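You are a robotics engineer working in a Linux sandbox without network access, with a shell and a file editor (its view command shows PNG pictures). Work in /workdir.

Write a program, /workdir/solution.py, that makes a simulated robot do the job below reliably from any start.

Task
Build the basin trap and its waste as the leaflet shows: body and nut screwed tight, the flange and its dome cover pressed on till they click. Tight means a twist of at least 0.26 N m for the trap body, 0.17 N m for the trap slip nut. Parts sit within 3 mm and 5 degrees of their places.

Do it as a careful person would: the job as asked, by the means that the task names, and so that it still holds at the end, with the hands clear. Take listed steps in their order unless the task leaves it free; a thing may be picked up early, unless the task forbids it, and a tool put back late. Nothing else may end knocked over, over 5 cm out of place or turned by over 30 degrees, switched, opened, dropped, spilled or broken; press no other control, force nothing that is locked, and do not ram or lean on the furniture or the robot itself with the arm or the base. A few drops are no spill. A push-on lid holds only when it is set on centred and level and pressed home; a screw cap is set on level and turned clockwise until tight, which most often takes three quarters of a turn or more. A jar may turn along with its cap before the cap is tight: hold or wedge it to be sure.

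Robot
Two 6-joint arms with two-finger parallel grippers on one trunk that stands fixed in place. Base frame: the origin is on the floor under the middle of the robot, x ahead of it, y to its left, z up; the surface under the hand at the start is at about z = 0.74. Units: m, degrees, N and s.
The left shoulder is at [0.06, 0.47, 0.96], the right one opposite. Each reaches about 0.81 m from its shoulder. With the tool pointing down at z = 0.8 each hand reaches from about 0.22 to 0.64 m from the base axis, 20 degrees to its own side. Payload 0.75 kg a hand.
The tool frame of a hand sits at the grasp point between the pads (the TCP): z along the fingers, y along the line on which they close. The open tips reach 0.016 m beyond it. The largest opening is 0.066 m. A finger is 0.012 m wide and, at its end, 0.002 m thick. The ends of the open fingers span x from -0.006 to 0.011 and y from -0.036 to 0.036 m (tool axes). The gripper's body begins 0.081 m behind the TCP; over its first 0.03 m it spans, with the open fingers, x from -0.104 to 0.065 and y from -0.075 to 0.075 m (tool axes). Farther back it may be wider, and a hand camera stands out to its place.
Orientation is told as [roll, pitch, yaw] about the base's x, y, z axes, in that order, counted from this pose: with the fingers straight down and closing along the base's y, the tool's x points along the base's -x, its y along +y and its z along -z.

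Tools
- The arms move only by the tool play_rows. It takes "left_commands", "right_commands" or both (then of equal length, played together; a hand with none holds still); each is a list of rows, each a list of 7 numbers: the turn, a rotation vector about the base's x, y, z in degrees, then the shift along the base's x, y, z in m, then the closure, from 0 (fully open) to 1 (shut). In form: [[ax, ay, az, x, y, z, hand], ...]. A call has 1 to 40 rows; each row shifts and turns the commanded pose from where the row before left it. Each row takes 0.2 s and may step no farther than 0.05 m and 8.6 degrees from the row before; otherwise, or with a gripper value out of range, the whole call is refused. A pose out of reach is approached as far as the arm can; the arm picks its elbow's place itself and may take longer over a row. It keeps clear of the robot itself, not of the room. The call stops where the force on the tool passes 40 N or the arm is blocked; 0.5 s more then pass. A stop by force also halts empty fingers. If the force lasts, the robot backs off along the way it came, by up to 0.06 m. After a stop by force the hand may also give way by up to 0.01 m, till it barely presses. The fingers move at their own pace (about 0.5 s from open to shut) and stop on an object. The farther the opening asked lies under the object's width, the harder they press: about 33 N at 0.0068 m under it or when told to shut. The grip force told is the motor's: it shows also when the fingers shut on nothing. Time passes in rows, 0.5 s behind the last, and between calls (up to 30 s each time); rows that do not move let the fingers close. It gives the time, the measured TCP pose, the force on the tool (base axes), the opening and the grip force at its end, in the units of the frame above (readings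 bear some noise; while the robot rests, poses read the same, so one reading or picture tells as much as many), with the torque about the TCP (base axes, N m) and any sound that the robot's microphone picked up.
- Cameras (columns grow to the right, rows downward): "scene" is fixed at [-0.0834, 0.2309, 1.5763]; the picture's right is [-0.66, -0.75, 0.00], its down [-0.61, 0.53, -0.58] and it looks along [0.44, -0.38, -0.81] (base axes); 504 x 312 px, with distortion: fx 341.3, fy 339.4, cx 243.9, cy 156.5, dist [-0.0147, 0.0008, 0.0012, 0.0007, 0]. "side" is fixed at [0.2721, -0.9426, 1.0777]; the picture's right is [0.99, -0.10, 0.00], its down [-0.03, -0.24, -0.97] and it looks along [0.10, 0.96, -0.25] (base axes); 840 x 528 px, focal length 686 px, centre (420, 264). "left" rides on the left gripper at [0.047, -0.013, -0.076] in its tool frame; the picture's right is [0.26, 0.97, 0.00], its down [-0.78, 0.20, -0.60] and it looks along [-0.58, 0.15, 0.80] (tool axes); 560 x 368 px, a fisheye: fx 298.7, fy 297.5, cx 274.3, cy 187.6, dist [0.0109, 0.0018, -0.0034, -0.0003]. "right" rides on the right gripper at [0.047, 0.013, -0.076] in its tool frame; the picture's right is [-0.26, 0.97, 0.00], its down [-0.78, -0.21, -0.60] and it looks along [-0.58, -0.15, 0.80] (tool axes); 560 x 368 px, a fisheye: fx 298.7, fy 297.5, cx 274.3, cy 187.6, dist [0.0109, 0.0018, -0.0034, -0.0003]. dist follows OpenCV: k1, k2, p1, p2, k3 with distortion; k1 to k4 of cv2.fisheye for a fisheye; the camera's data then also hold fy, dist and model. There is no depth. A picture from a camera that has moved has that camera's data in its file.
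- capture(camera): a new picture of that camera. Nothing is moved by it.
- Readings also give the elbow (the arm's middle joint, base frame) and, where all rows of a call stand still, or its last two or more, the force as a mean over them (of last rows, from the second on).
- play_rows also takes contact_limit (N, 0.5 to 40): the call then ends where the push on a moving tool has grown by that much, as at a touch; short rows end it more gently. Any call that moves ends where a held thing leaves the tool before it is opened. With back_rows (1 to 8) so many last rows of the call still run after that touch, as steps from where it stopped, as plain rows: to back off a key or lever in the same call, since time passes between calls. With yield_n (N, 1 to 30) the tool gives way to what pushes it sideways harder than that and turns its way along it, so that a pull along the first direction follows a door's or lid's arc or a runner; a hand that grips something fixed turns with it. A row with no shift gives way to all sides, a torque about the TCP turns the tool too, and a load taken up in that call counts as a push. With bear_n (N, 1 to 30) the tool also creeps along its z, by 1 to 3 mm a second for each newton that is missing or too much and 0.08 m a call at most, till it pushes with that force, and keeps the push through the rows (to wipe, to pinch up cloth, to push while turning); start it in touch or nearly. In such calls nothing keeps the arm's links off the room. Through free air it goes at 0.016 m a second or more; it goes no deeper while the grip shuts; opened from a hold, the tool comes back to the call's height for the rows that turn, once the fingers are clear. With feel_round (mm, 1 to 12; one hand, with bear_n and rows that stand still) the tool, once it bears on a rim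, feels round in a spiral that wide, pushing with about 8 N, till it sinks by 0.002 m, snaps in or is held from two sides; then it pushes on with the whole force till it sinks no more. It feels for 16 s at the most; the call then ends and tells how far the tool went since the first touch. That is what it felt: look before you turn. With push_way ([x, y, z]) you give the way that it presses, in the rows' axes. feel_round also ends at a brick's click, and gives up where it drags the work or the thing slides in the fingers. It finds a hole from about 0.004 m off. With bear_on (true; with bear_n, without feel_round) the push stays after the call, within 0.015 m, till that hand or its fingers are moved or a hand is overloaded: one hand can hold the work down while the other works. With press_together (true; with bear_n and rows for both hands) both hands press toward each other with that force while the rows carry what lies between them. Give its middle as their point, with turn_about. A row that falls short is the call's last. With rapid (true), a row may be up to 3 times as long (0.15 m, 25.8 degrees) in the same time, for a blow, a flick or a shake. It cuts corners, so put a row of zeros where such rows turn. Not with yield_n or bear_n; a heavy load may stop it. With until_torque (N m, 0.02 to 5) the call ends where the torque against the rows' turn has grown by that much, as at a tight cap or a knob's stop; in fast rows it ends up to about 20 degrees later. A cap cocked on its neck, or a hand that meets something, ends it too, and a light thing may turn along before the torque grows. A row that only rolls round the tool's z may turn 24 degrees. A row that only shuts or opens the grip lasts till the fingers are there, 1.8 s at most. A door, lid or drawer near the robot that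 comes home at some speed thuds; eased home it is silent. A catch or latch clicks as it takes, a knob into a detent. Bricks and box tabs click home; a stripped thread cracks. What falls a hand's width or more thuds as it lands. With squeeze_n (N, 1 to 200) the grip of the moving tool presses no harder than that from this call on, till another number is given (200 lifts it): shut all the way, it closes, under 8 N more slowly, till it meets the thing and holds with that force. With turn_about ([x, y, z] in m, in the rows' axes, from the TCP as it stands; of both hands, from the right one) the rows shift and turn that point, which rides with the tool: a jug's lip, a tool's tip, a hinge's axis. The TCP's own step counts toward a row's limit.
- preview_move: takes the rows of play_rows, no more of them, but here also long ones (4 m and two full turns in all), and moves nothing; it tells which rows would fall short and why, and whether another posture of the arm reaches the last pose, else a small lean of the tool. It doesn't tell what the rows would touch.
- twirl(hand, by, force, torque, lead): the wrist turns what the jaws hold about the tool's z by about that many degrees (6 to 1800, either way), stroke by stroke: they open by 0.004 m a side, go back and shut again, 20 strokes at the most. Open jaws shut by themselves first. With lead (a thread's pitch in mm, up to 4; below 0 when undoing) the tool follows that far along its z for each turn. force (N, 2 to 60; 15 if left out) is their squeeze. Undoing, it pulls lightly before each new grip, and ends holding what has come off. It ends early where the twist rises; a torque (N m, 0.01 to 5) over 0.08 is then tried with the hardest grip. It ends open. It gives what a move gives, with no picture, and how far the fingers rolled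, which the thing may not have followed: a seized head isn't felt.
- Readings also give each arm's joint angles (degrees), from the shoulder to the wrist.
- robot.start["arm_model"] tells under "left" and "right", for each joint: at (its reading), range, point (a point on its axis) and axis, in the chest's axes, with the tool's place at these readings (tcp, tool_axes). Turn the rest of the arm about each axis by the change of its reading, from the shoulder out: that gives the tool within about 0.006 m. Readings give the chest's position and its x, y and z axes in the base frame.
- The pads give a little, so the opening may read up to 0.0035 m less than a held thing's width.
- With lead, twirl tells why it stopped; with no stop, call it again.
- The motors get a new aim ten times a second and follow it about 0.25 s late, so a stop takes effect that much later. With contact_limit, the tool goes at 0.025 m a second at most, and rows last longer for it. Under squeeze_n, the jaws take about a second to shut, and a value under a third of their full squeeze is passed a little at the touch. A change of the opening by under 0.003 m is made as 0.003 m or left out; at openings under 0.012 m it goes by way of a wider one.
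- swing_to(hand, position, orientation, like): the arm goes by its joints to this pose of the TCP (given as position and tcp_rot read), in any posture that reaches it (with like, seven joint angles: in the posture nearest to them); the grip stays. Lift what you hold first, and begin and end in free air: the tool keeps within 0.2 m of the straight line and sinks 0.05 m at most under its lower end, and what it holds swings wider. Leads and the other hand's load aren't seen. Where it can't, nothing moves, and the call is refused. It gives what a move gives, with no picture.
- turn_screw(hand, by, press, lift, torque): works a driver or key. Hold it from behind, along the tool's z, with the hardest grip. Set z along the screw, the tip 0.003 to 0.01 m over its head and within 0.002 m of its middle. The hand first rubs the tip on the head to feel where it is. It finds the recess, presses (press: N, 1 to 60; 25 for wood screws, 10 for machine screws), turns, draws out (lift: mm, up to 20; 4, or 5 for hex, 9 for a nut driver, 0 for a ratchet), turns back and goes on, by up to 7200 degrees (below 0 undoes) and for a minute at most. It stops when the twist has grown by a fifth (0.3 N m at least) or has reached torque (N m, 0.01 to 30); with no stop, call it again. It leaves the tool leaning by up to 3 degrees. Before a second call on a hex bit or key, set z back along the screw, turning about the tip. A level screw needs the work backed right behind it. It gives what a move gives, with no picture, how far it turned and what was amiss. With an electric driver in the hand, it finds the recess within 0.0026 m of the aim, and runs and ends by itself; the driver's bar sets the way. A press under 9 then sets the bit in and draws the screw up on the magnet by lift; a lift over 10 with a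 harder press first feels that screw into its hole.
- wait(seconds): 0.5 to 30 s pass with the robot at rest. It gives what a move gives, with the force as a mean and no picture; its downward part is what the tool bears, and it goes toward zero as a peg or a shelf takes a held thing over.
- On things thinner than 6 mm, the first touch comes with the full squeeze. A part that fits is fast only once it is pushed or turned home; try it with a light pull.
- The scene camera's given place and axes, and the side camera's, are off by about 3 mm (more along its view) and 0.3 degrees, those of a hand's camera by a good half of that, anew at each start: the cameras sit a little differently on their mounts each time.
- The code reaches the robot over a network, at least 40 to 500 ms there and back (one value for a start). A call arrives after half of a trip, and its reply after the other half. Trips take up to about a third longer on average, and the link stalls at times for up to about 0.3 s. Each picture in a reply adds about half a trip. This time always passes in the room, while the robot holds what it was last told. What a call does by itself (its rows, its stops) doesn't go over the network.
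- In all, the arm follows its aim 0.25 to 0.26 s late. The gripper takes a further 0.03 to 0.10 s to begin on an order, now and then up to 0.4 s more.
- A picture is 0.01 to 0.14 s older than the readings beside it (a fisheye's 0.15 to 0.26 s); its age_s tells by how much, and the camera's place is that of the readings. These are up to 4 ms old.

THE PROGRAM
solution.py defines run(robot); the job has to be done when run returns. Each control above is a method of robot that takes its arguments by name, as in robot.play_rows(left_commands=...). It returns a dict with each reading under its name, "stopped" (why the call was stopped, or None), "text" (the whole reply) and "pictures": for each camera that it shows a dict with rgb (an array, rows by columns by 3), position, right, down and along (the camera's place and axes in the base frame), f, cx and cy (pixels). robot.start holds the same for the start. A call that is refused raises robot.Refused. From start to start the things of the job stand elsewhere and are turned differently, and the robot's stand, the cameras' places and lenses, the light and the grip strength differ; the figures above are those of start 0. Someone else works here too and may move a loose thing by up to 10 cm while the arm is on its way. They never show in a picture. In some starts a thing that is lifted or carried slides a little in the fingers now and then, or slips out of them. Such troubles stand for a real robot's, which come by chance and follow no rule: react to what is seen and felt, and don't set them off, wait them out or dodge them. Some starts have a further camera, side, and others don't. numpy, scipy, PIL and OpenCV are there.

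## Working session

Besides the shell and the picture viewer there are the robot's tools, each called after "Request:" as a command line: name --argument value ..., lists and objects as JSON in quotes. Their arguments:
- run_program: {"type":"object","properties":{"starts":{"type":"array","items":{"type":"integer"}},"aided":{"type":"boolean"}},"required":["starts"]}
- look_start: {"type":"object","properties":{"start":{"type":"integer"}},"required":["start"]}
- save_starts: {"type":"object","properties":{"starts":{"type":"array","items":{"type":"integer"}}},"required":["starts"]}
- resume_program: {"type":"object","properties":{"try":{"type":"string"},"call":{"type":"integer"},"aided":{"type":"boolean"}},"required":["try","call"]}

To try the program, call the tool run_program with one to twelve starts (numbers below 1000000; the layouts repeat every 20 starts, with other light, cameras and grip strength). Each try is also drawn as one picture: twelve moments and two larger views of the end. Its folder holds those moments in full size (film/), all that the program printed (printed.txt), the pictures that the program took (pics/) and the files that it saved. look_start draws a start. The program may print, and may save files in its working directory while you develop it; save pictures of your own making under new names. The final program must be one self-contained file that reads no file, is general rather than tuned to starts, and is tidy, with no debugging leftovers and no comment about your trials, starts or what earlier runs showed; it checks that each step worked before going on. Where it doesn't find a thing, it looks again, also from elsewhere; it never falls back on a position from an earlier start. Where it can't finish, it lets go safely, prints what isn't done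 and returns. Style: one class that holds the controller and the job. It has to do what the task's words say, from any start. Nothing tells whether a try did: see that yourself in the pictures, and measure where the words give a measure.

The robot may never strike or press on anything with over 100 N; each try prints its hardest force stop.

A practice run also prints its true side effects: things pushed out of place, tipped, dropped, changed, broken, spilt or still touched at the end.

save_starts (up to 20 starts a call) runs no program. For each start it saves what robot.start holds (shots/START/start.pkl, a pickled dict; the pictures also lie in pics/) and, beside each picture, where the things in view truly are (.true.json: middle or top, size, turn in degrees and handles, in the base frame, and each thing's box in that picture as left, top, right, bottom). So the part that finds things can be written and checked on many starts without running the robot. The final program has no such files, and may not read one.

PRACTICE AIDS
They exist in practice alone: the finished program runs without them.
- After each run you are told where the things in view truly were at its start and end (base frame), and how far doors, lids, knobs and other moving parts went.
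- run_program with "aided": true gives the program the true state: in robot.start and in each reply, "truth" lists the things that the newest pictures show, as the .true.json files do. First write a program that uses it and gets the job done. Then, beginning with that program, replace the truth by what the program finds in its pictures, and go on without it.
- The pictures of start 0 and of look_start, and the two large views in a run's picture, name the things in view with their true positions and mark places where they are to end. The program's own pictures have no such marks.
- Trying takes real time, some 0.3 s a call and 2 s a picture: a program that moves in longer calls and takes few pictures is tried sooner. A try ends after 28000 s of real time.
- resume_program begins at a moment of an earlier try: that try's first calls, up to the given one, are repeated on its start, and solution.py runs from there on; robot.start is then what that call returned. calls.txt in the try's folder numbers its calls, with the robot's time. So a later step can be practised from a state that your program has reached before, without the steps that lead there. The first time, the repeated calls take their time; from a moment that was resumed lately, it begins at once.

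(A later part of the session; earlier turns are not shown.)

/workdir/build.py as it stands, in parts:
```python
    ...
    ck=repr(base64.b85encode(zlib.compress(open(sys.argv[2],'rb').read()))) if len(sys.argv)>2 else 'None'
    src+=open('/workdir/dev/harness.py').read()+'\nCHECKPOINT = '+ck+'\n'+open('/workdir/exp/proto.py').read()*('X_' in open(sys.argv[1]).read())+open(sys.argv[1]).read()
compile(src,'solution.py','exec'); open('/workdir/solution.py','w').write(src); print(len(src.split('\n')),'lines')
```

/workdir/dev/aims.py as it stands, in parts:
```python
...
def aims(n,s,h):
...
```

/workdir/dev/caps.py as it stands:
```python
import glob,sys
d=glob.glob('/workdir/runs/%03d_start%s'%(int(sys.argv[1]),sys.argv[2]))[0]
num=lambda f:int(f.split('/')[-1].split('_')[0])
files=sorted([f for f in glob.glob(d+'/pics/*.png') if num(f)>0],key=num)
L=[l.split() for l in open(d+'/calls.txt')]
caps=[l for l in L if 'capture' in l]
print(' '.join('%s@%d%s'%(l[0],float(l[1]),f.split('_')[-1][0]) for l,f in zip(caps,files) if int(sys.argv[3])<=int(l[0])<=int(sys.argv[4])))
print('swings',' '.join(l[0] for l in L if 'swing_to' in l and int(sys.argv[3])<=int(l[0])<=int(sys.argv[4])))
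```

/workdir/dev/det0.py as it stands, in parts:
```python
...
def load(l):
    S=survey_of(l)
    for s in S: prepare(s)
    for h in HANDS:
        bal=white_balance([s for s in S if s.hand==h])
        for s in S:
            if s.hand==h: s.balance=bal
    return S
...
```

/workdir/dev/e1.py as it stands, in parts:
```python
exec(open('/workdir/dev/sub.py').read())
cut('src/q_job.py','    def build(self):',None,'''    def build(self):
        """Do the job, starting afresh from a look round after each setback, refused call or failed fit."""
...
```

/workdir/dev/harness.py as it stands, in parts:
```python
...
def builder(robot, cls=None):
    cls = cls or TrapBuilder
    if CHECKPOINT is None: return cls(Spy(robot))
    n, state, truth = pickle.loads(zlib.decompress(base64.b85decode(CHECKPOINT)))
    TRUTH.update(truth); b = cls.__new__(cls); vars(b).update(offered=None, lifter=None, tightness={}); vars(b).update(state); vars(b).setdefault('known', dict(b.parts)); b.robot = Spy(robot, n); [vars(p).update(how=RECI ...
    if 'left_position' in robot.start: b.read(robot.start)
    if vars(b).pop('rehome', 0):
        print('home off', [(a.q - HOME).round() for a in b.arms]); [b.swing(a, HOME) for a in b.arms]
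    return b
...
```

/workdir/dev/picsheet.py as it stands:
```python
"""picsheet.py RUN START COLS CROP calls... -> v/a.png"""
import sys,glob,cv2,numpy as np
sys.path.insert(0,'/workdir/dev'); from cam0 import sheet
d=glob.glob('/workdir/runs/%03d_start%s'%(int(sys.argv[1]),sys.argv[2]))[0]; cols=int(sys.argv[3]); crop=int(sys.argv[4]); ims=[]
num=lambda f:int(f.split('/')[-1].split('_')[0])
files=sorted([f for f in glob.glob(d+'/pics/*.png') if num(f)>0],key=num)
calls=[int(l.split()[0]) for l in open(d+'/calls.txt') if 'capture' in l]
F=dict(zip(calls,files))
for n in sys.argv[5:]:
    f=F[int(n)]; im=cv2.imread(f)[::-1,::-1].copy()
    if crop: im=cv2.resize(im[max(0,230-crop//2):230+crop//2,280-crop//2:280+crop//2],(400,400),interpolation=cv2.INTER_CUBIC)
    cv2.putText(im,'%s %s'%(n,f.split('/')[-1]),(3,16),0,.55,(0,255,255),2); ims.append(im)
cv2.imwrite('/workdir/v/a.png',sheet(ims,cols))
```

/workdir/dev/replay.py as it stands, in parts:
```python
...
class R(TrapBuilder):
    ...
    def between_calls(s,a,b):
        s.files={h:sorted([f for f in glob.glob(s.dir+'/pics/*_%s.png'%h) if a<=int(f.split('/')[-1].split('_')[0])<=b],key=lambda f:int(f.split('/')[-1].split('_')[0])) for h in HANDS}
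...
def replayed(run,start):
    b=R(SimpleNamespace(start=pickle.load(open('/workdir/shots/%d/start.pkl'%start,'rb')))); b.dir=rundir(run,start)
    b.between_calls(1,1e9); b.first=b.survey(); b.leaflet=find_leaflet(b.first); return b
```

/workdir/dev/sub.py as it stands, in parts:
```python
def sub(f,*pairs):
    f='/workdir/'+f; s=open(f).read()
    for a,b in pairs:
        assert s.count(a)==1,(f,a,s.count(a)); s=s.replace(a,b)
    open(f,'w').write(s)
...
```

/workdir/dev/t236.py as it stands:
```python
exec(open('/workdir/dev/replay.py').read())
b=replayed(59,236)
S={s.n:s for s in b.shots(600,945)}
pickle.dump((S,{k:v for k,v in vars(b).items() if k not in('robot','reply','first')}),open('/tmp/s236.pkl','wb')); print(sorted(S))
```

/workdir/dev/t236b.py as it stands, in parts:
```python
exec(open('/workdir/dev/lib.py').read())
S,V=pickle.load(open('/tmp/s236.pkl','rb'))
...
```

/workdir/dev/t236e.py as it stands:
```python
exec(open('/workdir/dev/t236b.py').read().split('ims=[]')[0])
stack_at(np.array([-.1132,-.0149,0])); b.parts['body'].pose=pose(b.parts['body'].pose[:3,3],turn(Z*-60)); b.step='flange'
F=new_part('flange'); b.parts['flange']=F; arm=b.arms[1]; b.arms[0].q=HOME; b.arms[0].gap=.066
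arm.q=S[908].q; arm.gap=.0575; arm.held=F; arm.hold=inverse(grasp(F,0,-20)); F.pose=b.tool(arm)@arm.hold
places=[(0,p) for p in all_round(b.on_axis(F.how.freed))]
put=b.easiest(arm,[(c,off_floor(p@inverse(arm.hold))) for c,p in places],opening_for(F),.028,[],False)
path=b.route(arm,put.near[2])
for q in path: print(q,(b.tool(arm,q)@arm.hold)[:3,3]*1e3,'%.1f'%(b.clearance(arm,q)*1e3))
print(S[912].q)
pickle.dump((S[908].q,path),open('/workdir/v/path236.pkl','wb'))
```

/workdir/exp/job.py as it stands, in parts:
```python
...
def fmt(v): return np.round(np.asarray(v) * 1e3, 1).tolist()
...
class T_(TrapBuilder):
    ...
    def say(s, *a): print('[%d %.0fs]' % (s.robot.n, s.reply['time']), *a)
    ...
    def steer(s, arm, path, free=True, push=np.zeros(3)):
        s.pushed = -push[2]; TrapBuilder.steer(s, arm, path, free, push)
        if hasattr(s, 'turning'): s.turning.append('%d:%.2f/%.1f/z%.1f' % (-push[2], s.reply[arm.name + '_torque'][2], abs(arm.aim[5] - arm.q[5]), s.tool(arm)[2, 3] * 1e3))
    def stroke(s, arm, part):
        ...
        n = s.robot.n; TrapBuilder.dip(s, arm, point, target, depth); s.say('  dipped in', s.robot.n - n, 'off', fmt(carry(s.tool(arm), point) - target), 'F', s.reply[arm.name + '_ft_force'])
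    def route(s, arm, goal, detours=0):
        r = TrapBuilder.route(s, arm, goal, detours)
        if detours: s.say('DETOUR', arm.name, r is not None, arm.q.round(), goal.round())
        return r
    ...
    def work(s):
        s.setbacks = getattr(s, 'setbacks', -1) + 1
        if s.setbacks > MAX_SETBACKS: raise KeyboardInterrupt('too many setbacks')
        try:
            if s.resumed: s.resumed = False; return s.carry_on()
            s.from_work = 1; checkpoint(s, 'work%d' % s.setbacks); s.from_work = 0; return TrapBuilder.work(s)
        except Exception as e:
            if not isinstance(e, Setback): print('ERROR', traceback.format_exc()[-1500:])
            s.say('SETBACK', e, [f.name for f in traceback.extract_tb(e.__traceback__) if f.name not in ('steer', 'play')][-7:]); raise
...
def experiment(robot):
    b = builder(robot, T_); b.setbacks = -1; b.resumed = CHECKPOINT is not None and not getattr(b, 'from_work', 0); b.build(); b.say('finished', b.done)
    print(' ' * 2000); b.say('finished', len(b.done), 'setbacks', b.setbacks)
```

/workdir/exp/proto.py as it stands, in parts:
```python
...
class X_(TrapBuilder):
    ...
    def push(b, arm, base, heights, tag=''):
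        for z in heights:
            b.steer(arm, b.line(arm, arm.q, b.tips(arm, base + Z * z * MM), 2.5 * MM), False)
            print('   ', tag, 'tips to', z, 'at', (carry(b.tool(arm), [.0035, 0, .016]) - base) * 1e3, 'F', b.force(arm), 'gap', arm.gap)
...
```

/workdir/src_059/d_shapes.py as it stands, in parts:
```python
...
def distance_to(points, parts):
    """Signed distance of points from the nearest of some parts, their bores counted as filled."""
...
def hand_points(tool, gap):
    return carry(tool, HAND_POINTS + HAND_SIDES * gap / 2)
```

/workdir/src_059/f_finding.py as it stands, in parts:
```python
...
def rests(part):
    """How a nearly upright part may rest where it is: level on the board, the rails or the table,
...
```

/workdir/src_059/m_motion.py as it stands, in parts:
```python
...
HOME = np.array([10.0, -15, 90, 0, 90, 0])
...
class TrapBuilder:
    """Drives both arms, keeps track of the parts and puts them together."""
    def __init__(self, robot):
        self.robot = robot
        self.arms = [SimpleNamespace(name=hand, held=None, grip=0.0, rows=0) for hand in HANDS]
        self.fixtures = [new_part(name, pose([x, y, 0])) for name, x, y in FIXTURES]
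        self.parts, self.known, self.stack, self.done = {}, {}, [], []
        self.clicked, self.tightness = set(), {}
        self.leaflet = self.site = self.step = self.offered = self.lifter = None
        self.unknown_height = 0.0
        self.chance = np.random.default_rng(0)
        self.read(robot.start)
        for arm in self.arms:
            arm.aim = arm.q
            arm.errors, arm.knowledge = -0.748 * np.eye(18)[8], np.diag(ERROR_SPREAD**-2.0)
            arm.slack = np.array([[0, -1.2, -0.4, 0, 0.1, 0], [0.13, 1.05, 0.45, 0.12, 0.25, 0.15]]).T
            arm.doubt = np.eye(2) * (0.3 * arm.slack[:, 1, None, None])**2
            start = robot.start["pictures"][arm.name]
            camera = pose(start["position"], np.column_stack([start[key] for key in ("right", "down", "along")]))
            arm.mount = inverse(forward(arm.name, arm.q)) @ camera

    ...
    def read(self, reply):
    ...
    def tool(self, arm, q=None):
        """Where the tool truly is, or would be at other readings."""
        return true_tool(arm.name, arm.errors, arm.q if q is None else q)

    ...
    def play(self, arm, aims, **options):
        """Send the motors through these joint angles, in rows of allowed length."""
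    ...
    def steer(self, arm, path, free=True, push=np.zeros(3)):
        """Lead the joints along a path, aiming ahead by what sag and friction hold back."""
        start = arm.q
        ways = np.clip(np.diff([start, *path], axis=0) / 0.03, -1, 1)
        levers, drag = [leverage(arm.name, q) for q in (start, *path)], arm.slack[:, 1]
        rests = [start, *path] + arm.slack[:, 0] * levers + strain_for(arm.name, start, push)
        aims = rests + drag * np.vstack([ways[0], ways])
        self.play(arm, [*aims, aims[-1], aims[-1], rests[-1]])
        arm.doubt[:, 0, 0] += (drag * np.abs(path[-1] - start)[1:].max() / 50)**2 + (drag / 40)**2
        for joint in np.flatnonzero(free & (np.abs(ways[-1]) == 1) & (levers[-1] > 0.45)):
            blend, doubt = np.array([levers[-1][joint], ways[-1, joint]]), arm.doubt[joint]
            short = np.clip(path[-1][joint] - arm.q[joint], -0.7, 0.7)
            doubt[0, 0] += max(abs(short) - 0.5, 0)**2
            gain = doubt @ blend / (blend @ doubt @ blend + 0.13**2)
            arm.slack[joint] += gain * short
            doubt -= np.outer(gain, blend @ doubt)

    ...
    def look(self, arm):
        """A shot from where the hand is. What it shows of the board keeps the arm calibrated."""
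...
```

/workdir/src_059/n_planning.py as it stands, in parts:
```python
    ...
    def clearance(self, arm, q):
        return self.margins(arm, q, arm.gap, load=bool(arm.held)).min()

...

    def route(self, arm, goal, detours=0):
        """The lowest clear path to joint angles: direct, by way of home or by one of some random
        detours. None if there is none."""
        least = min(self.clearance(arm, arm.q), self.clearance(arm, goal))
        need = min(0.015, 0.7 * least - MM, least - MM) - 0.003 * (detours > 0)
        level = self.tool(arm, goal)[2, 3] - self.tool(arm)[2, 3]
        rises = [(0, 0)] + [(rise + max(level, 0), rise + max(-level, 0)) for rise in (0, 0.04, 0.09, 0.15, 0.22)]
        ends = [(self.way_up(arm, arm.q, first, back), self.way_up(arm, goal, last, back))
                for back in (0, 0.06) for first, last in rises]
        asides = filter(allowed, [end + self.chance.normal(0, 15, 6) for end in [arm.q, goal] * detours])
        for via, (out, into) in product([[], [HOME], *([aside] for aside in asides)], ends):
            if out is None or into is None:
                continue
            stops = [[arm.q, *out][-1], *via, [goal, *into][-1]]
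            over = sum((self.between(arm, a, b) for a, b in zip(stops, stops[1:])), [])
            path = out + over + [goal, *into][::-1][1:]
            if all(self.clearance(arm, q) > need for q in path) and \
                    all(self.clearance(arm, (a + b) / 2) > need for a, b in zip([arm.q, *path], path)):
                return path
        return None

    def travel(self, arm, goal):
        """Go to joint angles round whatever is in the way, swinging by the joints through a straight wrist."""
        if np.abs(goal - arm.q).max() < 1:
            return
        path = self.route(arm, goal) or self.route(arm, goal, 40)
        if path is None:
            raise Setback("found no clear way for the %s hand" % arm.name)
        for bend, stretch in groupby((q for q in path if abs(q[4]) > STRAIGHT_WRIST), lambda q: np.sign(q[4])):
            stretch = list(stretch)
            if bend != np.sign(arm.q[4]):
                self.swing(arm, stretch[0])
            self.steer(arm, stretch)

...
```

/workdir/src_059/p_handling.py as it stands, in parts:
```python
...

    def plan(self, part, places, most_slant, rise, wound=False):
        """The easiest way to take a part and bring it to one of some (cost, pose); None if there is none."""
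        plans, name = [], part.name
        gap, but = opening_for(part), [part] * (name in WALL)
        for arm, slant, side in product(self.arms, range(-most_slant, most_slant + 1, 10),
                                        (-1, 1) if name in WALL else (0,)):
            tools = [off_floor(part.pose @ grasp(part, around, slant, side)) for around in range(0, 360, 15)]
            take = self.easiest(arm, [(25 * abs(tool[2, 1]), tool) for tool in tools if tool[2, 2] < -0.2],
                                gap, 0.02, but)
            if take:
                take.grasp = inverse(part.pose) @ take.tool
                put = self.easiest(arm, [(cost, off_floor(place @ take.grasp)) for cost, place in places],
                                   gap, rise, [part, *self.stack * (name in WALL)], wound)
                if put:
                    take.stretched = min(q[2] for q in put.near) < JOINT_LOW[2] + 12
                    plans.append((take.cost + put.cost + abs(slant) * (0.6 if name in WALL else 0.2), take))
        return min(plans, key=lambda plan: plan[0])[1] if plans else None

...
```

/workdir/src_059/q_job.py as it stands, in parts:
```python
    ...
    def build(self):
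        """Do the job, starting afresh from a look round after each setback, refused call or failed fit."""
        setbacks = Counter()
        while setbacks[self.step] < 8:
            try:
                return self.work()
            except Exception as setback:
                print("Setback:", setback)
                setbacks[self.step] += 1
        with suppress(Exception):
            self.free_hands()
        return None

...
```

```bash
cd /workdir && cat src/c_calibration.py; cat > dev/t236f.py <<'E'
exec(open('/workdir/dev/replay.py').read())
S,V=pickle.load(open('/tmp/s236.pkl','rb')); q=S[912].q
b=replayed(59,236); b.between_calls(37,912); arm=b.arms[1]; b.arms[0].q=HOME
while b.files['right']:
    sh=b.look(arm); print(sh.n,'tool at q912',b.tool(arm,q)[:3,3]*1e3,len(sh.outline) if hasattr(sh.outline,'__len__') else '')
E
OMP_NUM_THREADS=1 python dev/t236f.py | tail -22
```

```text
# ------------------------------------------------------------------ calibration

BOARD_HALF, BOARD_CORNER, BOARD_RIM = np.array([0.156, 0.2615]), 0.009, 0.004
# Heights of the table and of the rails on which the rings lie.
TABLE, RAILS = -0.008, 0.007

# An arm's errors: six joint zeros, the shift and tilt of its base, the shift and turn of its
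# camera, and the pixels by which that camera's blur moves the board's outline.
ERROR_SPREAD = np.r_[3, 0.7, 0.7, 2.5, 2.5, 2.5, 0.04, 0.04, 0.008, 0.4, 0.4, [2 * MM] * 3, [0.3] * 3, 0.4]
JOINT_PLAY = np.full(6, 0.05)


def base_pose(hand, errors):
    return turned(pose(errors[6:9]), turn([*errors[9:11], 0]), SHOULDER[hand] + errors[6:9])


def true_tool(hand, errors, q):
    return base_pose(hand, errors) @ forward(hand, q + errors[:6])


def true_camera(arm, errors, q):
    return true_tool(arm.name, errors, q) @ nudged(arm.mount, errors[11:17])


def beyond_board(points):
    """Signed distance of points from the board's teal area, seen from above."""
    out = np.abs(points[..., :2]) - BOARD_HALF + BOARD_CORNER
    return np.linalg.norm(np.maximum(out, 0), axis=-1) + np.minimum(out.max(-1), 0) - BOARD_CORNER


def outline_misfit(arm, shot, errors, play):
    """Pixels by which a shot's outline misses the board, and their slopes for the errors."""
    shot.camera = true_camera(arm, errors, shot.q + play)
    shot.tool = true_tool(arm.name, errors, shot.q + play)
    on, outside = on_level(shot.camera, shot.outline)
    pixel = np.maximum(abs(beyond_board(outside) - beyond_board(on)), 0.7 * MM * shot.camera[2, 3] / 0.3)
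    miss, by_camera = slopes(lambda step: beyond_board(on_level(nudged(shot.camera, step), shot.outline[0])) / pixel,
                             np.zeros(6), [1e-5] * 3 + [1e-3] * 3)
    by_errors = slopes(lambda e: step_between(shot.camera, true_camera(arm, e, shot.q + play)),
                       errors, ERROR_SPREAD * 1e-3)[1]
    return miss + errors[17], by_camera @ by_errors + np.eye(18)[17]


def calibrate(arm, shots, tolerances):
    """Refine the arm's errors from shots of the board; return the share of the outline that fits."""
    size = len(ERROR_SPREAD)
    prior = block_diag(arm.knowledge, *[np.diag(JOINT_PLAY**-2.0)] * len(shots))
    change = np.zeros(len(prior))
    for tolerance in tolerances:
        normal, pull, misses = prior.copy(), prior @ change, []
        for index, shot in enumerate(shots):
            own = np.r_[:size, size + 6 * index:size + 6 * index + 6]
            miss, slope = outline_misfit(arm, shot, arm.errors + change[:size], change[own[size:]])
            slope = np.c_[slope, slope[:, :6]]
            weight = 0.3 / tolerance**2 / (1 + (miss / tolerance / 2)**2)**2
            normal[np.ix_(own, own)] += slope.T * weight @ slope
            pull[own] += slope.T * weight @ miss
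            misses.extend(miss)
        change -= np.linalg.solve(normal, pull)
    arm.errors = arm.errors + change[:size]
    arm.knowledge = np.linalg.inv(np.linalg.inv(normal)[:size, :size])
    for shot, play in zip(shots, change[size:].reshape(-1, 6)):
        outline_misfit(arm, shot, arm.errors, play)
    return np.sum(np.abs(misses) < 1) / max(len(misses), 100)


def board_middle(shots):
    """Rough middle of the board, from where the shots show teal."""
    grid = np.stack(np.meshgrid(np.arange(0, 0.9, 0.01), np.arange(-0.6, 0.6, 0.01), [0.0]), -1)[:, :, 0]
    votes = np.zeros(grid.shape[:2], np.float32)
    for shot in shots:
        seen = sample(shot.image, project(shot, grid))
        votes += 1.0 * is_teal(seen) - is_wood(seen)
    fit = cv2.boxFilter(np.sign(votes), -1, tuple(int(200 * half) for half in BOARD_HALF))
    return grid[np.unravel_index(fit.argmax(), fit.shape)]
588 tool at q912 [-111.28  -15.64  224.99] 2
593 tool at q912 [-111.3   -15.65  224.98] 2
600 tool at q912 [-111.3   -15.66  224.98] 2
607 tool at q912 [-111.3   -15.66  224.97] 2
630 tool at q912 [-111.3   -15.66  224.98] 2
632 tool at q912 [-111.29  -15.65  224.98] 2
635 tool at q912 [-111.29  -15.65  224.98] 2
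641 tool at q912 [-111.29  -15.65  224.98] 2
648 tool at q912 [-111.29  -15.65  224.99] 2
655 tool at q912 [-111.27  -15.66  224.99] 2
659 tool at q912 [-111.25  -15.67  224.95] 2
668 tool at q912 [-111.24  -15.67  224.9 ] 2
672 tool at q912 [-111.2   -15.72  224.84] 2
676 tool at q912 [-111.17  -15.76  224.81] 2
696 tool at q912 [-111.19  -15.77  224.82] 2
702 tool at q912 [-111.2   -15.79  224.82] 2
780 tool at q912 [-111.2   -15.78  224.78] 2
891 tool at q912 [-111.17  -15.76  224.74] 2
899 tool at q912 [-111.18  -15.75  224.75] 2
902 tool at q912 [-111.18  -15.74  224.76] 2
908 tool at q912 [-111.18  -15.75  224.76] 2
912 tool at q912 [-111.17  -15.74  224.76] 2
```

```bash
cd /workdir && python dev/caps.py 59 252 540 900
```

```text
544@996l 546@1001l 548@1006l 550@1012l 552@1019l 554@1023l 558@1035r 560@1038r 562@1043r 564@1049r 566@1055r 568@1060r 572@1075l 575@1085r 580@1101r 582@1104r 590@1115r 593@1128l 594@1128r 595@1128l 597@1130r 598@1130l 611@1150r 612@1150l 617@1155r 619@1158l 626@1182r 656@1233r 658@1242l 665@1267r 669@1273r 684@1302l 686@1306l 688@1311l 690@1317l 692@1323l 694@1326l 698@1337r 700@1341r 702@1345r 704@1352r 706@1360r 708@1363r 713@1380r 716@1386r 730@1412l 732@1416l 734@1420l 736@1426l 738@1433l 740@1437l 744@1448r 746@1451r 748@1455r 750@1462r 752@1470r 754@1474r 759@1492l 762@1497l 770@1508l 773@1523r 774@1523l 775@1524r 777@1526l 778@1526r 788@1541l 789@1541r 794@1546l 796@1549r 802@1574r 811@1592l 813@1596l 815@1599l 817@1606l 819@1613l 821@1616l 825@1628r 827@1631r 829@1635r 831@1641r 833@1649r 835@1652r 840@1669r 843@1674r 849@1682r 852@1695l 853@1695r 854@1696l 857@1699r 858@1699l 868@1716r 869@1716l 874@1721r 876@1723l 881@1740r
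swings 542 556 570 622 624 662 682 696 710 728 742 756 798 809 823 837
```

View /workdir/runs/059_start252/film.png

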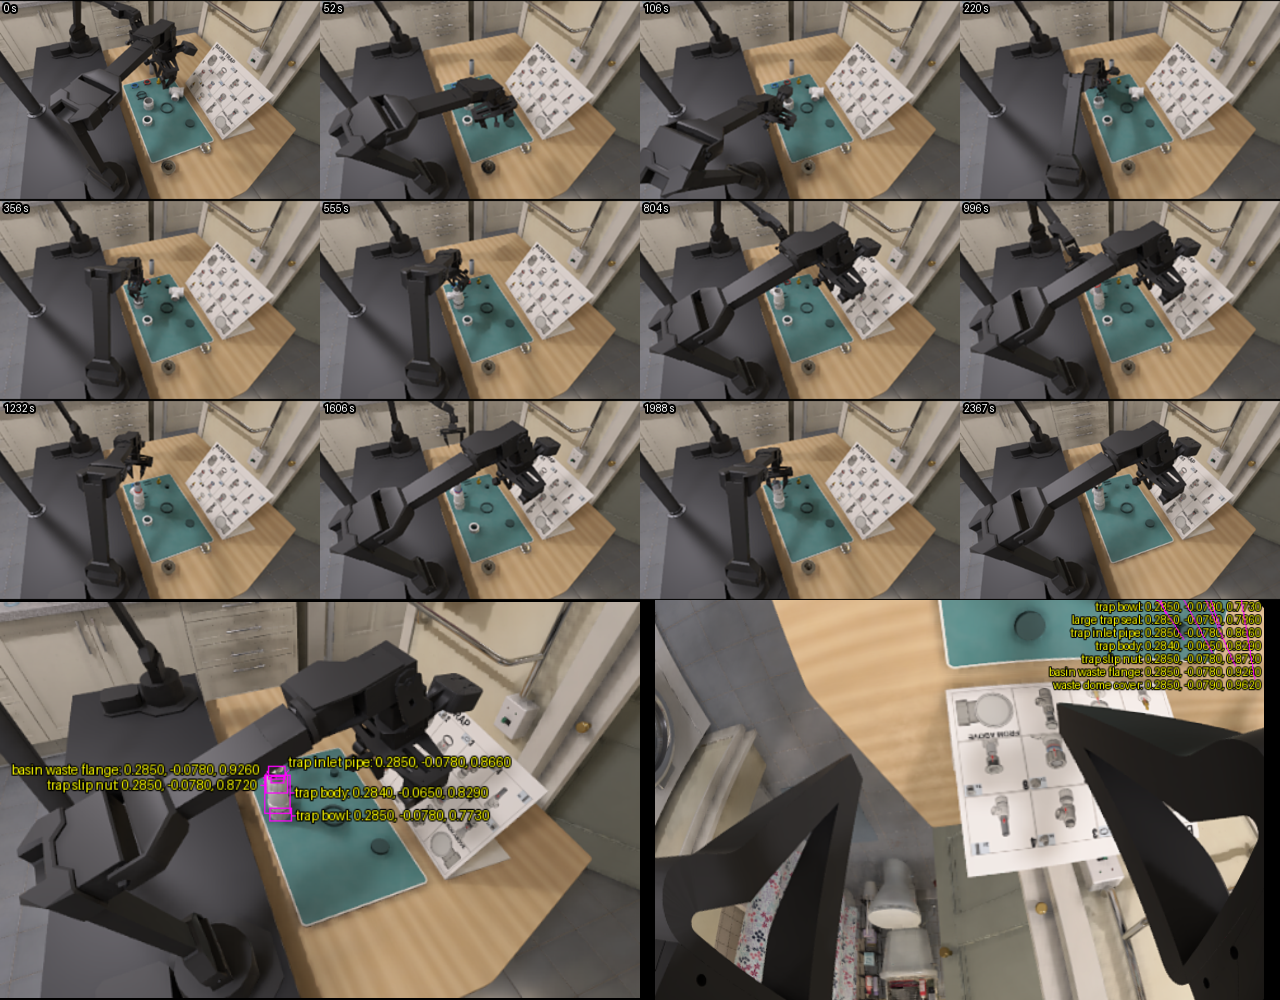

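```bash
cd /workdir && python dev/caps.py 59 252 470 543; C=$(python dev/caps.py 59 252 490 543 | head -1 | tr ' ' '\n' | cut -d@ -f1 | tail -6 | tr '\n' ' '); python dev/picsheet.py 59 252 5 240 $C 580 582 590 665 669 713 716 759 762
```

```text
473@867l 474@867r 479@873l 481@876r 487@897l 490@902l 497@912l 500@927r 501@927l 502@927r 505@931l 506@931r 522@956l 523@956r 528@961l 530@964r
swings 483 536 542
```

View /workdir/v/a.png

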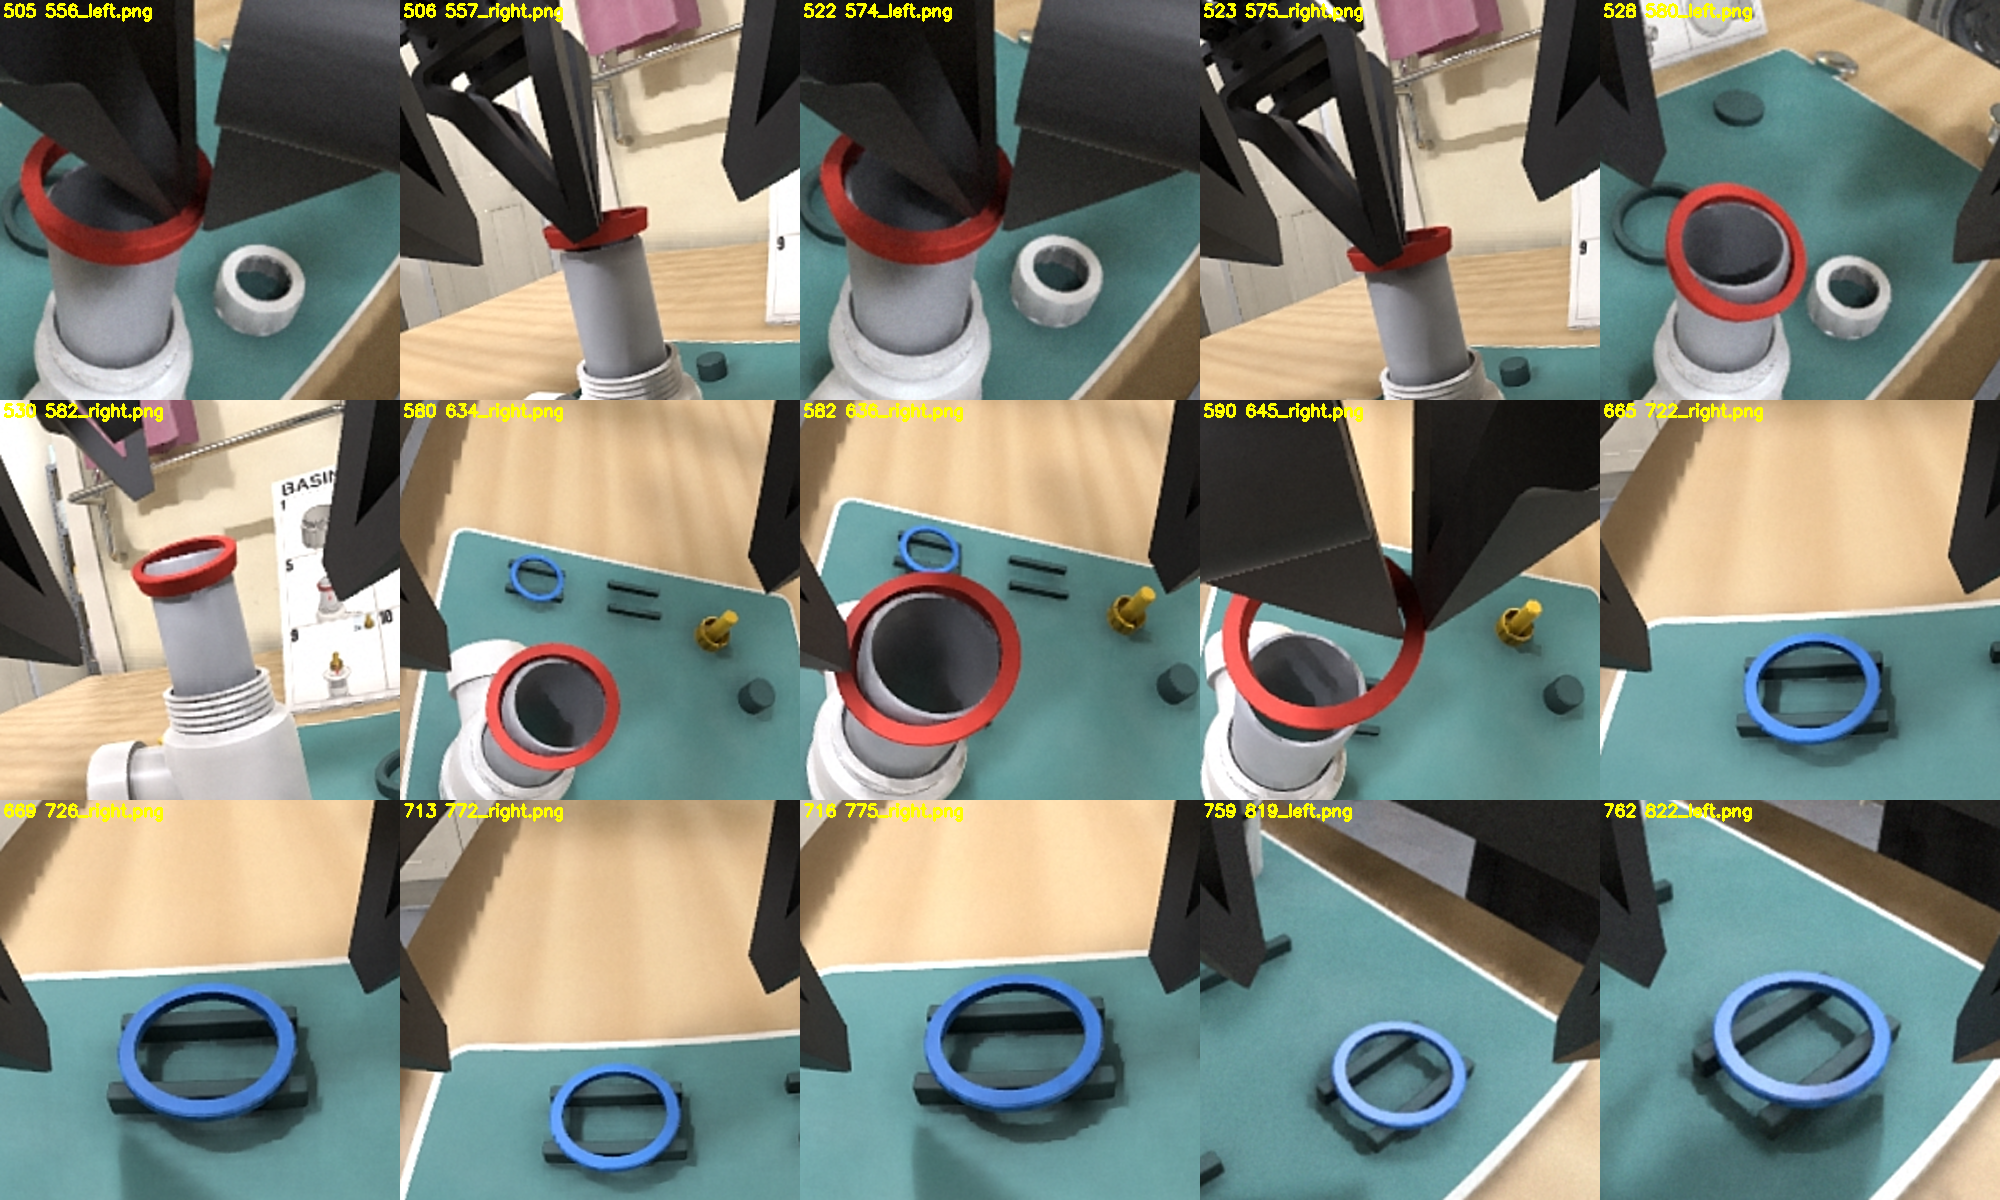

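```bash
cd /workdir && cat src/d_shapes.py; grep -h "closed gap" -B3 runs/04[0-9]*/printed.txt | grep -A3 "refit ring" | grep "closed gap" | awk '{print $NF}' | sort -n | tr '\n' ' '
```

```text
# ------------------------------------------------------------------ shapes

def lathe(tubes, rims=(), frame=np.eye(4)):
    """A round piece, given in mm: tubes as (bore, radius, foot, top), visible rims as (radius, height)."""
    return SimpleNamespace(tubes=np.array(tubes) * MM, rims=np.reshape(rims, (-1, 2)) * MM, frame=frame)


# Each part's frame lies in the middle of its foot, with z up as the part is built in.
SHAPES = {
    "bowl": [lathe([(0, 28.2, 0, 4), (21.1, 28.2, 4, 36.5), (21.1, 24.5, 36.5, 50)],
                   [(21.1, 50), (24.6, 49.9), (28.1, 36.5), (27.9, 0.7)])],
    "seal": [lathe([(24.7, 28.6, 0, 4)], [(24.9, 3.8), (28.5, 3.4), (24.8, 0.5), (28.3, 0.4)])],
    "body": [lathe([(24.7, 29.2, 0, 15), (17.6, 25.9, 15, 64), (17.6, 23.3, 64, 67), (17.6, 20.3, 67, 82)],
                   [(17.6, 81.9), (20.5, 81.9), (20, 68.3), (29.1, 15), (29.2, 0.3), (24.7, 0)]),
             lathe([(14.5, 17.9, 18, 39), (15.2, 21.6, 39, 55.5)], [(21.1, 39), (20.4, 55.4), (15.2, 55.6)],
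                   pose([0, 0, 0.042], turn(Y * 90)))],
    "pipe": [lathe([(13.7, 16, 0, 105)], [(13.7, 105), (16, 105), (13.7, 0), (16, 0)])],
    "washer": [lathe([(16.2, 19.3, 0, 3.5), (16.2, 20, 3.5, 7)], [(16.1, 7), (20.1, 6.8), (16.2, 0.3), (19, 0.2)])],
    "ring": [lathe([(16.3, 20.3, 0, 3)], [(16.3, 3), (20.3, 2.8), (16.3, 0), (20.3, 0.2)])],
    "nut": [lathe([(21, 25.5, 0, 21), (16.4, 24.4, 21, 24)], [(16.4, 24), (24.2, 24), (25.5, 0), (21, 0)])],
    "flange": [lathe([(16.3, 18.8, 0, 20), (10.3, 17, 16.5, 22), (13.8, 20, 18, 43), (15.9, 29.2, 43, 46)],
                     [(28.4, 45.9), (16, 46), (13.8, 43.2), (29, 43.2), (13.8, 22), (10.3, 22), (10.3, 16.5),
                      (20.2, 18.3), (18.8, 0), (16.3, 0)])],
    "basket": [lathe([(0, 13, 0, 2), (11.6, 13, 2, 14), (0, 5.8, 2, 38)],
                     [(13, 0.6), (13, 14), (11.6, 14), (5.5, 38.1)])],
    "dome": [lathe([(0, 25.9, 0, 8.3), (0, 20, 8.3, 12), (0, 10, 12, 15)], [(25.9, 8.3), (25.8, 0)])],
    "nest": [lathe([(29.5, 37, 0, 9)], [(29.5, 9), (37, 9), (37, 0)])],
    "stub": [lathe([(0, 22, 0, 10)], [(22, 10), (22, 0)])],
    "peg": [lathe([(0, 12, 0, 18)], [(12, 18), (12, 0)])],
    "long rails": [lathe([(0, 3.5, -32, 32)], frame=pose([0, y, 0.0035], turn(Y * 90))) for y in (-0.0145, 0.0145)],
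    "short rails": [lathe([(0, 3.5, -24, 24)], frame=pose([0, y, 0.0035], turn(Y * 90))) for y in (-0.0105, 0.0105)],
}


def circle(count):
    turns = np.linspace(0, 2 * np.pi, count, endpoint=False)
    return np.column_stack([np.cos(turns), np.sin(turns), 0 * turns])


def pieces(parts):
    """Each round piece of some parts, with its pose."""
    return [(piece, part.pose @ piece.frame) for part in parts for piece in part.pieces]


def edges_of(part, eye, spacing):
    """Points on a part's rims and on the sides of its walls as seen from an eye, and their ways along."""
    points, ways = [], []
    for piece, frame in pieces([part]):
        own_points, own_ways = [], []
        for radius, height in piece.rims:
            spokes = circle(int(6.3 * radius / spacing) + 4)
            own_points.append(spokes * radius + Z * height)
            own_ways.append(np.cross(Z, spokes))
        toward = carry(inverse(frame), eye) * [1, 1, 0]
        for _, radius, foot, top in piece.tubes:
            share = min(radius / np.linalg.norm(toward), 1)
            heights = np.arange(foot + spacing / 2, top - spacing / 2, spacing / np.sqrt(1.05 - share**2))
            for side in (-1, 1):
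                spoke = share * unit(toward) + side * np.sqrt(1 - share**2) * np.cross(Z, unit(toward))
                own_points.append(spoke * radius + np.outer(heights, Z))
                own_ways.append(np.outer(heights * 0 + 1, Z))
        points.append(carry(frame, np.vstack(own_points)))
        ways.append(np.vstack(own_ways) @ frame[:3, :3].T)
    return np.vstack(points), np.vstack(ways)


def hidden(points, eye, parts, skin=0.7 * MM):
    """Which points these parts hide from an eye."""
    result = np.zeros(len(points), bool)
    for piece, frame in pieces(parts):
        start = carry(inverse(frame), points)
        way = carry(inverse(frame), eye) - start + 1e-9
        bore, radius, foot, top = piece.tubes.T[..., None]
        ends = np.clip(np.sort([(foot + skin / 2 - start[:, 2]) / way[:, 2],
                                (top - skin / 2 - start[:, 2]) / way[:, 2]], 0), 0, 1)
        nearest = np.clip(-np.sum(start[:, :2] * way[:, :2], 1) / np.sum(way[:, :2]**2, 1), *ends)
        off = np.linalg.norm(start[:, :2] + np.array([*ends, nearest])[..., None] * way[:, :2], axis=-1)
        result |= ((ends[1] > ends[0]) & (off[2] < radius - skin) & (off.max(0) > bore + skin)).any(0)
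    return result


def distance_to(points, parts):
    """Signed distance of points from the nearest of some parts, their bores counted as filled."""
    result = np.full(len(points), 1.0)
    for piece, frame in pieces(parts):
        local = carry(inverse(frame), points)
        _, radius, foot, top = piece.tubes.T[..., None]
        out = np.hypot(local[:, 0], local[:, 1]) - radius
        over = np.maximum(foot - local[:, 2], local[:, 2] - top)
        apart = np.hypot(np.maximum(out, 0), np.maximum(over, 0)) + np.minimum(np.maximum(out, over), 0)
        result = np.minimum(result, apart.min(0))
    return result


def solid(points, part):
    """Which points, told in a part's own frame, lie in its walls."""
    result = np.zeros(len(points), bool)
    for piece in part.pieces:
        x, y, z = carry(inverse(piece.frame), points).T
        bore, radius, foot, top = piece.tubes.T[..., None]
        result |= ((np.hypot(x, y) > bore) & (np.hypot(x, y) < radius) & (z > foot) & (z < top)).any(0)
    return result


def new_part(name, place=np.eye(4), shape=None):
    """A part's record: its pose, its round pieces, points all over its outside and how it is handled."""
    shape = shape or SHAPES[name]
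    skin = [carry(piece.frame, circle(16) * radius + Z * height)
            for piece in shape for _, radius, foot, top in piece.tubes
            for height in np.linspace(foot, top, int((top - foot) / 0.02) + 2)]
    return SimpleNamespace(name=name, pose=place, pieces=shape, skin=np.vstack(skin),
                           height=shape[0].tubes[:, 3].max(), how=RECIPES.get(name))


def joined(parts):
    """Several parts taken as one, in the frame of the first."""
    first = parts[0]
    return new_part(first.name, first.pose, [
        SimpleNamespace(tubes=piece.tubes, rims=piece.rims, frame=inverse(first.pose) @ frame)
        for piece, frame in pieces(parts)])


def move_along(parts, place):
    """Give the first of some parts a new pose, and take the others with it."""
    change = place @ np.linalg.inv(parts[0].pose)
    for part in parts:
        part.pose = change @ part.pose


def middle_of(part):
    return carry(part.pose, Z * part.height / 2)


def highest_foot(part):
    """Height of the highest point of a part's foot."""
    return part.pose[2, 3] + part.pieces[0].tubes[0, 1] * np.hypot(*part.pose[:2, 2])


def floor_under(points):
    """Height of the board or table under points."""
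    return np.where(beyond_board(points) < 0.006, 0.0, TABLE)


def off_leaflet(points, leaflet):
    """Signed distance of points from the leaflet and its stand; the frame lies at its foot."""
    x, y, z = carry(inverse(leaflet), points).T
    return np.max([0.5 * (z - TABLE) - 0.866 * x, abs(y) - 0.215, z - 0.26], 0)


def off_platform(points):
    """Signed distance of points in the robot's frame from the slab that bears its arms."""
    return np.maximum(points[:, 0] - 0.215, points[:, 2] - 0.835)


# ------------------------------------------------------------------ the gripper

# Cuts through a finger, in mm: z, from x, to x, and how far its inner and outer faces lie outside the gap.
FINGER = np.array([(16, -3, 10, 0, 2), (0, -8, 12, 1, 11), (-20, -17, 16, 2.5, 22), (-35, -23, 19, 3.5, 27),
                   (-45, -27, 25, 4, 29), (-52, -27, 26, 4.5, 29), (-72, -21, 17, 5, 28)]) * MM
# Its rail, motor, wrist and two cameras, as boxes between two corners.
HOUSING = np.array([[(-26, -77, -98), (18, 77, -72)], [(-42, -22, -135), (12, 22, -84)],
                    [(-42, -28, -215), (25, 28, -135)], [(-118, -32, -139), (-58, 32, -95)],
                    [(16, -24, -92), (65, 24, -70)]]) * MM


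def finger_cuts(gap, side):
    """Corners of the cuts through one finger."""
    return np.stack([np.column_stack([FINGER[:, x], side * (gap / 2 + FINGER[:, y]), FINGER[:, 0]])
                     for x, y in ((1, 3), (2, 3), (2, 4), (1, 4))], 1)


def finger_mask(shot, tool, gap):
    """The pixels of a shot that a hand's fingers cover."""
    mask = np.zeros(shot.image.shape[:2], np.uint8)
    for side in (-1, 1):
        cuts = finger_cuts(gap, side)
        cuts = np.linspace(cuts, np.roll(cuts, 1, 1), 6).swapaxes(0, 1).reshape(len(cuts), -1, 3)
        pixels = project(shot, carry(tool, cuts)).astype(np.int32)
        for pair in zip(pixels, pixels[1:]):
            cv2.fillConvexPoly(mask, cv2.convexHull(np.vstack(pair)), 1)
    return mask


def hand_cloud():
    """Points all over the shut hand, and for each the side to which it goes as the hand opens."""
    points, sides = [], []
    for side in (-1, 1):
        cuts = finger_cuts(0, side)
        cuts = np.linspace(cuts, np.roll(cuts, 1, 1), 3, endpoint=False)
        points.append(np.linspace(cuts[:, :-1], cuts[:, 1:], 3, endpoint=False).reshape(-1, 3))
        sides += [side] * len(points[-1])
    for low, high in HOUSING:
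        grid = np.stack(np.meshgrid(*[np.linspace(a, b, int((b - a) / 0.025) + 2) for a, b in zip(low, high)]), -1)
        points.append(grid[((grid == low) | (grid == high)).any(-1)])
        sides += [0] * len(points[-1])
    return np.vstack(points), np.outer(sides, Y)


HAND_POINTS, HAND_SIDES = hand_cloud()
# Away from the fingertips the hand's shape is known less well, so it keeps more room there.
HAND_MARGIN = np.clip(-0.1 * HAND_POINTS[:, 2], 0, 0.008)


def hand_points(tool, gap):
    return carry(tool, HAND_POINTS + HAND_SIDES * gap / 2)
38.7 39.8 39.9 39.9 39.9 39.9 39.9 39.9 39.9 39.9 40.0 40.0 40.0 40.0 40.0 40.0 40.0 40.0 40.0 40.0 40.0 40.0 40.0 40.0 40.0 
```

```bash
cd /workdir && python - <<'E'
exec(open('/workdir/dev/sub.py').read())
sub('src/m_motion.py',
('''        """Lead the joints along a path, aiming ahead by what sag and friction hold back."""
        start = arm.q
        ways = np.clip(np.diff([start, *path], axis=0) / 0.03, -1, 1)
''','''        """Lead the joints along a path, aiming ahead by what sag and friction hold back.
        At its corners and its end they get time to catch up."""
        start = arm.q
        steps = np.diff([start, *path], axis=0)
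        ways, corners = np.clip(steps / 0.03, -1, 1), (np.abs(np.diff(steps[:, :3], axis=0)) > 1.5).any(1)
'''),
("self.play(arm, [*aims, aims[-1], aims[-1], rests[-1]])","self.play(arm, [*np.repeat(aims, [1, *(1 + 2 * corners), 3], axis=0), rests[-1]])"),
("self.clicked, self.tightness = set(), {}","self.clicked, self.tightness, self.setbacks = set(), {}, Counter()"))
sub('src/n_planning.py',
('''    def route(self, arm, goal, detours=0):
        """The lowest clear path to joint angles: direct, by way of home or by one of some random
        detours. None if there is none."""
''','''    def route(self, arm, goal, detours=0, ample=-1.0):
        """The lowest clear path to joint angles that has ample room between rising and sinking: direct,
        by way of home or by one of some random detours. None if there is none."""
'''),
('''            if all(self.clearance(arm, q) > need for q in path) and \\
                    all(self.clearance(arm, (a + b) / 2) > need for a, b in zip([arm.q, *path], path)):
''','''            halfway = [(a + b) / 2 for a, b in zip([arm.q, *path], path)]
            checks = [(q, ample) for q in stops + over if ample > need] + [(q, need) for q in path + halfway]
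            if all(self.clearance(arm, q) > room for q, room in checks):
'''),
('''        path = self.route(arm, goal) or self.route(arm, goal, 40)
''','''        ample = min(0.028, np.linalg.norm((self.tool(arm, goal) - self.tool(arm))[:2, 3]) / 3 - 0.01)
        path = self.route(arm, goal, 0, ample) or self.route(arm, goal) or self.route(arm, goal, 40)
'''))
sub('src/p_handling.py',
('''    def plan(self, part, places, most_slant, rise, wound=False):
''','''    def grasp_cost(self, part, tool):
        """What speaks against a grasp: fingers that don't close level, or that close on the rails under the ring.
        After repeated setbacks chance has a say, so that another grasp gets tried."""
        cost = 25 * abs(tool[2, 1]) + self.chance.uniform(0, 10 * max(self.setbacks[self.step] - 1, 0))
        if part.name == "ring":
            cost += 5000 * max(0.004 - distance_to(hand_points(tool, part.how.width), self.fixtures).min(), 0)
        return cost

    def plan(self, part, places, most_slant, rise, wound=False):
'''),
("[(25 * abs(tool[2, 1]), tool) for tool in tools if tool[2, 2] < -0.2],","[(self.grasp_cost(part, tool), tool) for tool in tools if tool[2, 2] < -0.2],"))
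sub('src/q_job.py',
('''        setbacks = Counter()
        while setbacks[self.step] < 8:''','''        while self.setbacks[self.step] < 8:'''),
("                setbacks[self.step] += 1","                self.setbacks[self.step] += 1"))
s=open('exp/job.py').read().replace('s.setbacks','s.sbs').replace("getattr(s, 'setbacks'","getattr(s, 'sbs'").replace('b.setbacks','b.sbs')
s=s.replace("def route(s, arm, goal, detours=0):\n        r = TrapBuilder.route(s, arm, goal, detours)\n","def route(s, arm, goal, detours=0, ample=-1.0):\n        r = TrapBuilder.route(s, arm, goal, detours, ample)\n        if ample > .02 and r is None: s.say('NOT AMPLE', arm.name, arm.held and arm.held.name, fmt(s.tool(arm)[:3, 3]), fmt(s.tool(arm, goal)[:3, 3]))\n")
s=s.replace("        s.pushed = -push[2]; TrapBuilder.steer(s, arm, path, free, push)\n","        s.pushed = -push[2]; q0 = arm.q; TrapBuilder.steer(s, arm, path, free, push)\n        e = (s.tool(arm) - s.tool(arm, path[-1]))[:3, 3]\n        if free and len(path) > 3: s.say('ARRIVE', arm.name, arm.held and arm.held.name, len(path), fmt(e), (arm.q - path[-1]).round(1).tolist(), 'rows', arm.rows, 'slack', arm.slack[:, 0].round(1).tolist(), arm.slack[1:3, 1].round(2).tolist(), 'q', arm.q.round().tolist())\n")
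open('exp/job.py','w').write(s)
for f in ('dev/harness.py','dev/lib.py'):
    s=open(f).read(); s=s.replace("vars(b).update(state);","vars(b).update(state); b.setbacks = Counter();"); open(f,'w').write(s)
E
python build.py exp/sag.py; OMP_NUM_THREADS=1 python dev/t236e.py
```

```text
2188 lines
[28.65 42.24 68.27 -5.24 47.99  5.8 ] [ 122.54 -260.97   46.92] 46.7
[28.67 40.23 66.43 -5.12 51.84  5.61] [ 122.54 -260.97   74.54] 74.3
[28.7  38.59 63.95 -5.02 55.95  5.44] [ 122.54 -260.97  102.16] 100.9
[28.72 37.37 60.77 -4.93 60.36  5.27] [ 122.54 -260.97  129.77] 114.8
[28.74 36.62 56.77 -4.85 65.09  5.1 ] [ 122.54 -260.97  157.39] 128.6
[28.77 36.47 51.76 -4.79 70.25  4.92] [ 122.54 -260.97  185.01] 142.4
[32.89 36.57 51.65 -4.66 70.2   4.42] [ 101.56 -223.37  185.  ] 160.7
[37.02 36.67 51.55 -4.52 70.15  3.93] [  77.88 -187.37  185.  ] 175.5
[41.15 36.77 51.45 -4.39 70.09  3.43] [  51.63 -153.15  185.  ] 164.2
[45.28 36.87 51.35 -4.25 70.04  2.93] [  22.92 -120.9   185.  ] 129.6
[49.41 36.97 51.25 -4.12 69.99  2.43] [ -8.08 -90.79 185.  ] 96.1
[53.53 37.07 51.15 -3.98 69.93  1.94] [-41.21 -62.99 185.01] 53.7
[57.66 37.17 51.05 -3.85 69.88  1.44] [-76.31 -37.65 185.01] 16.4
[61.79 37.27 50.95 -3.72 69.83  0.94] [-113.2  -14.9  185. ] 14.3
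[61.7  37.96 52.29 -4.12 68.66  1.09]
```

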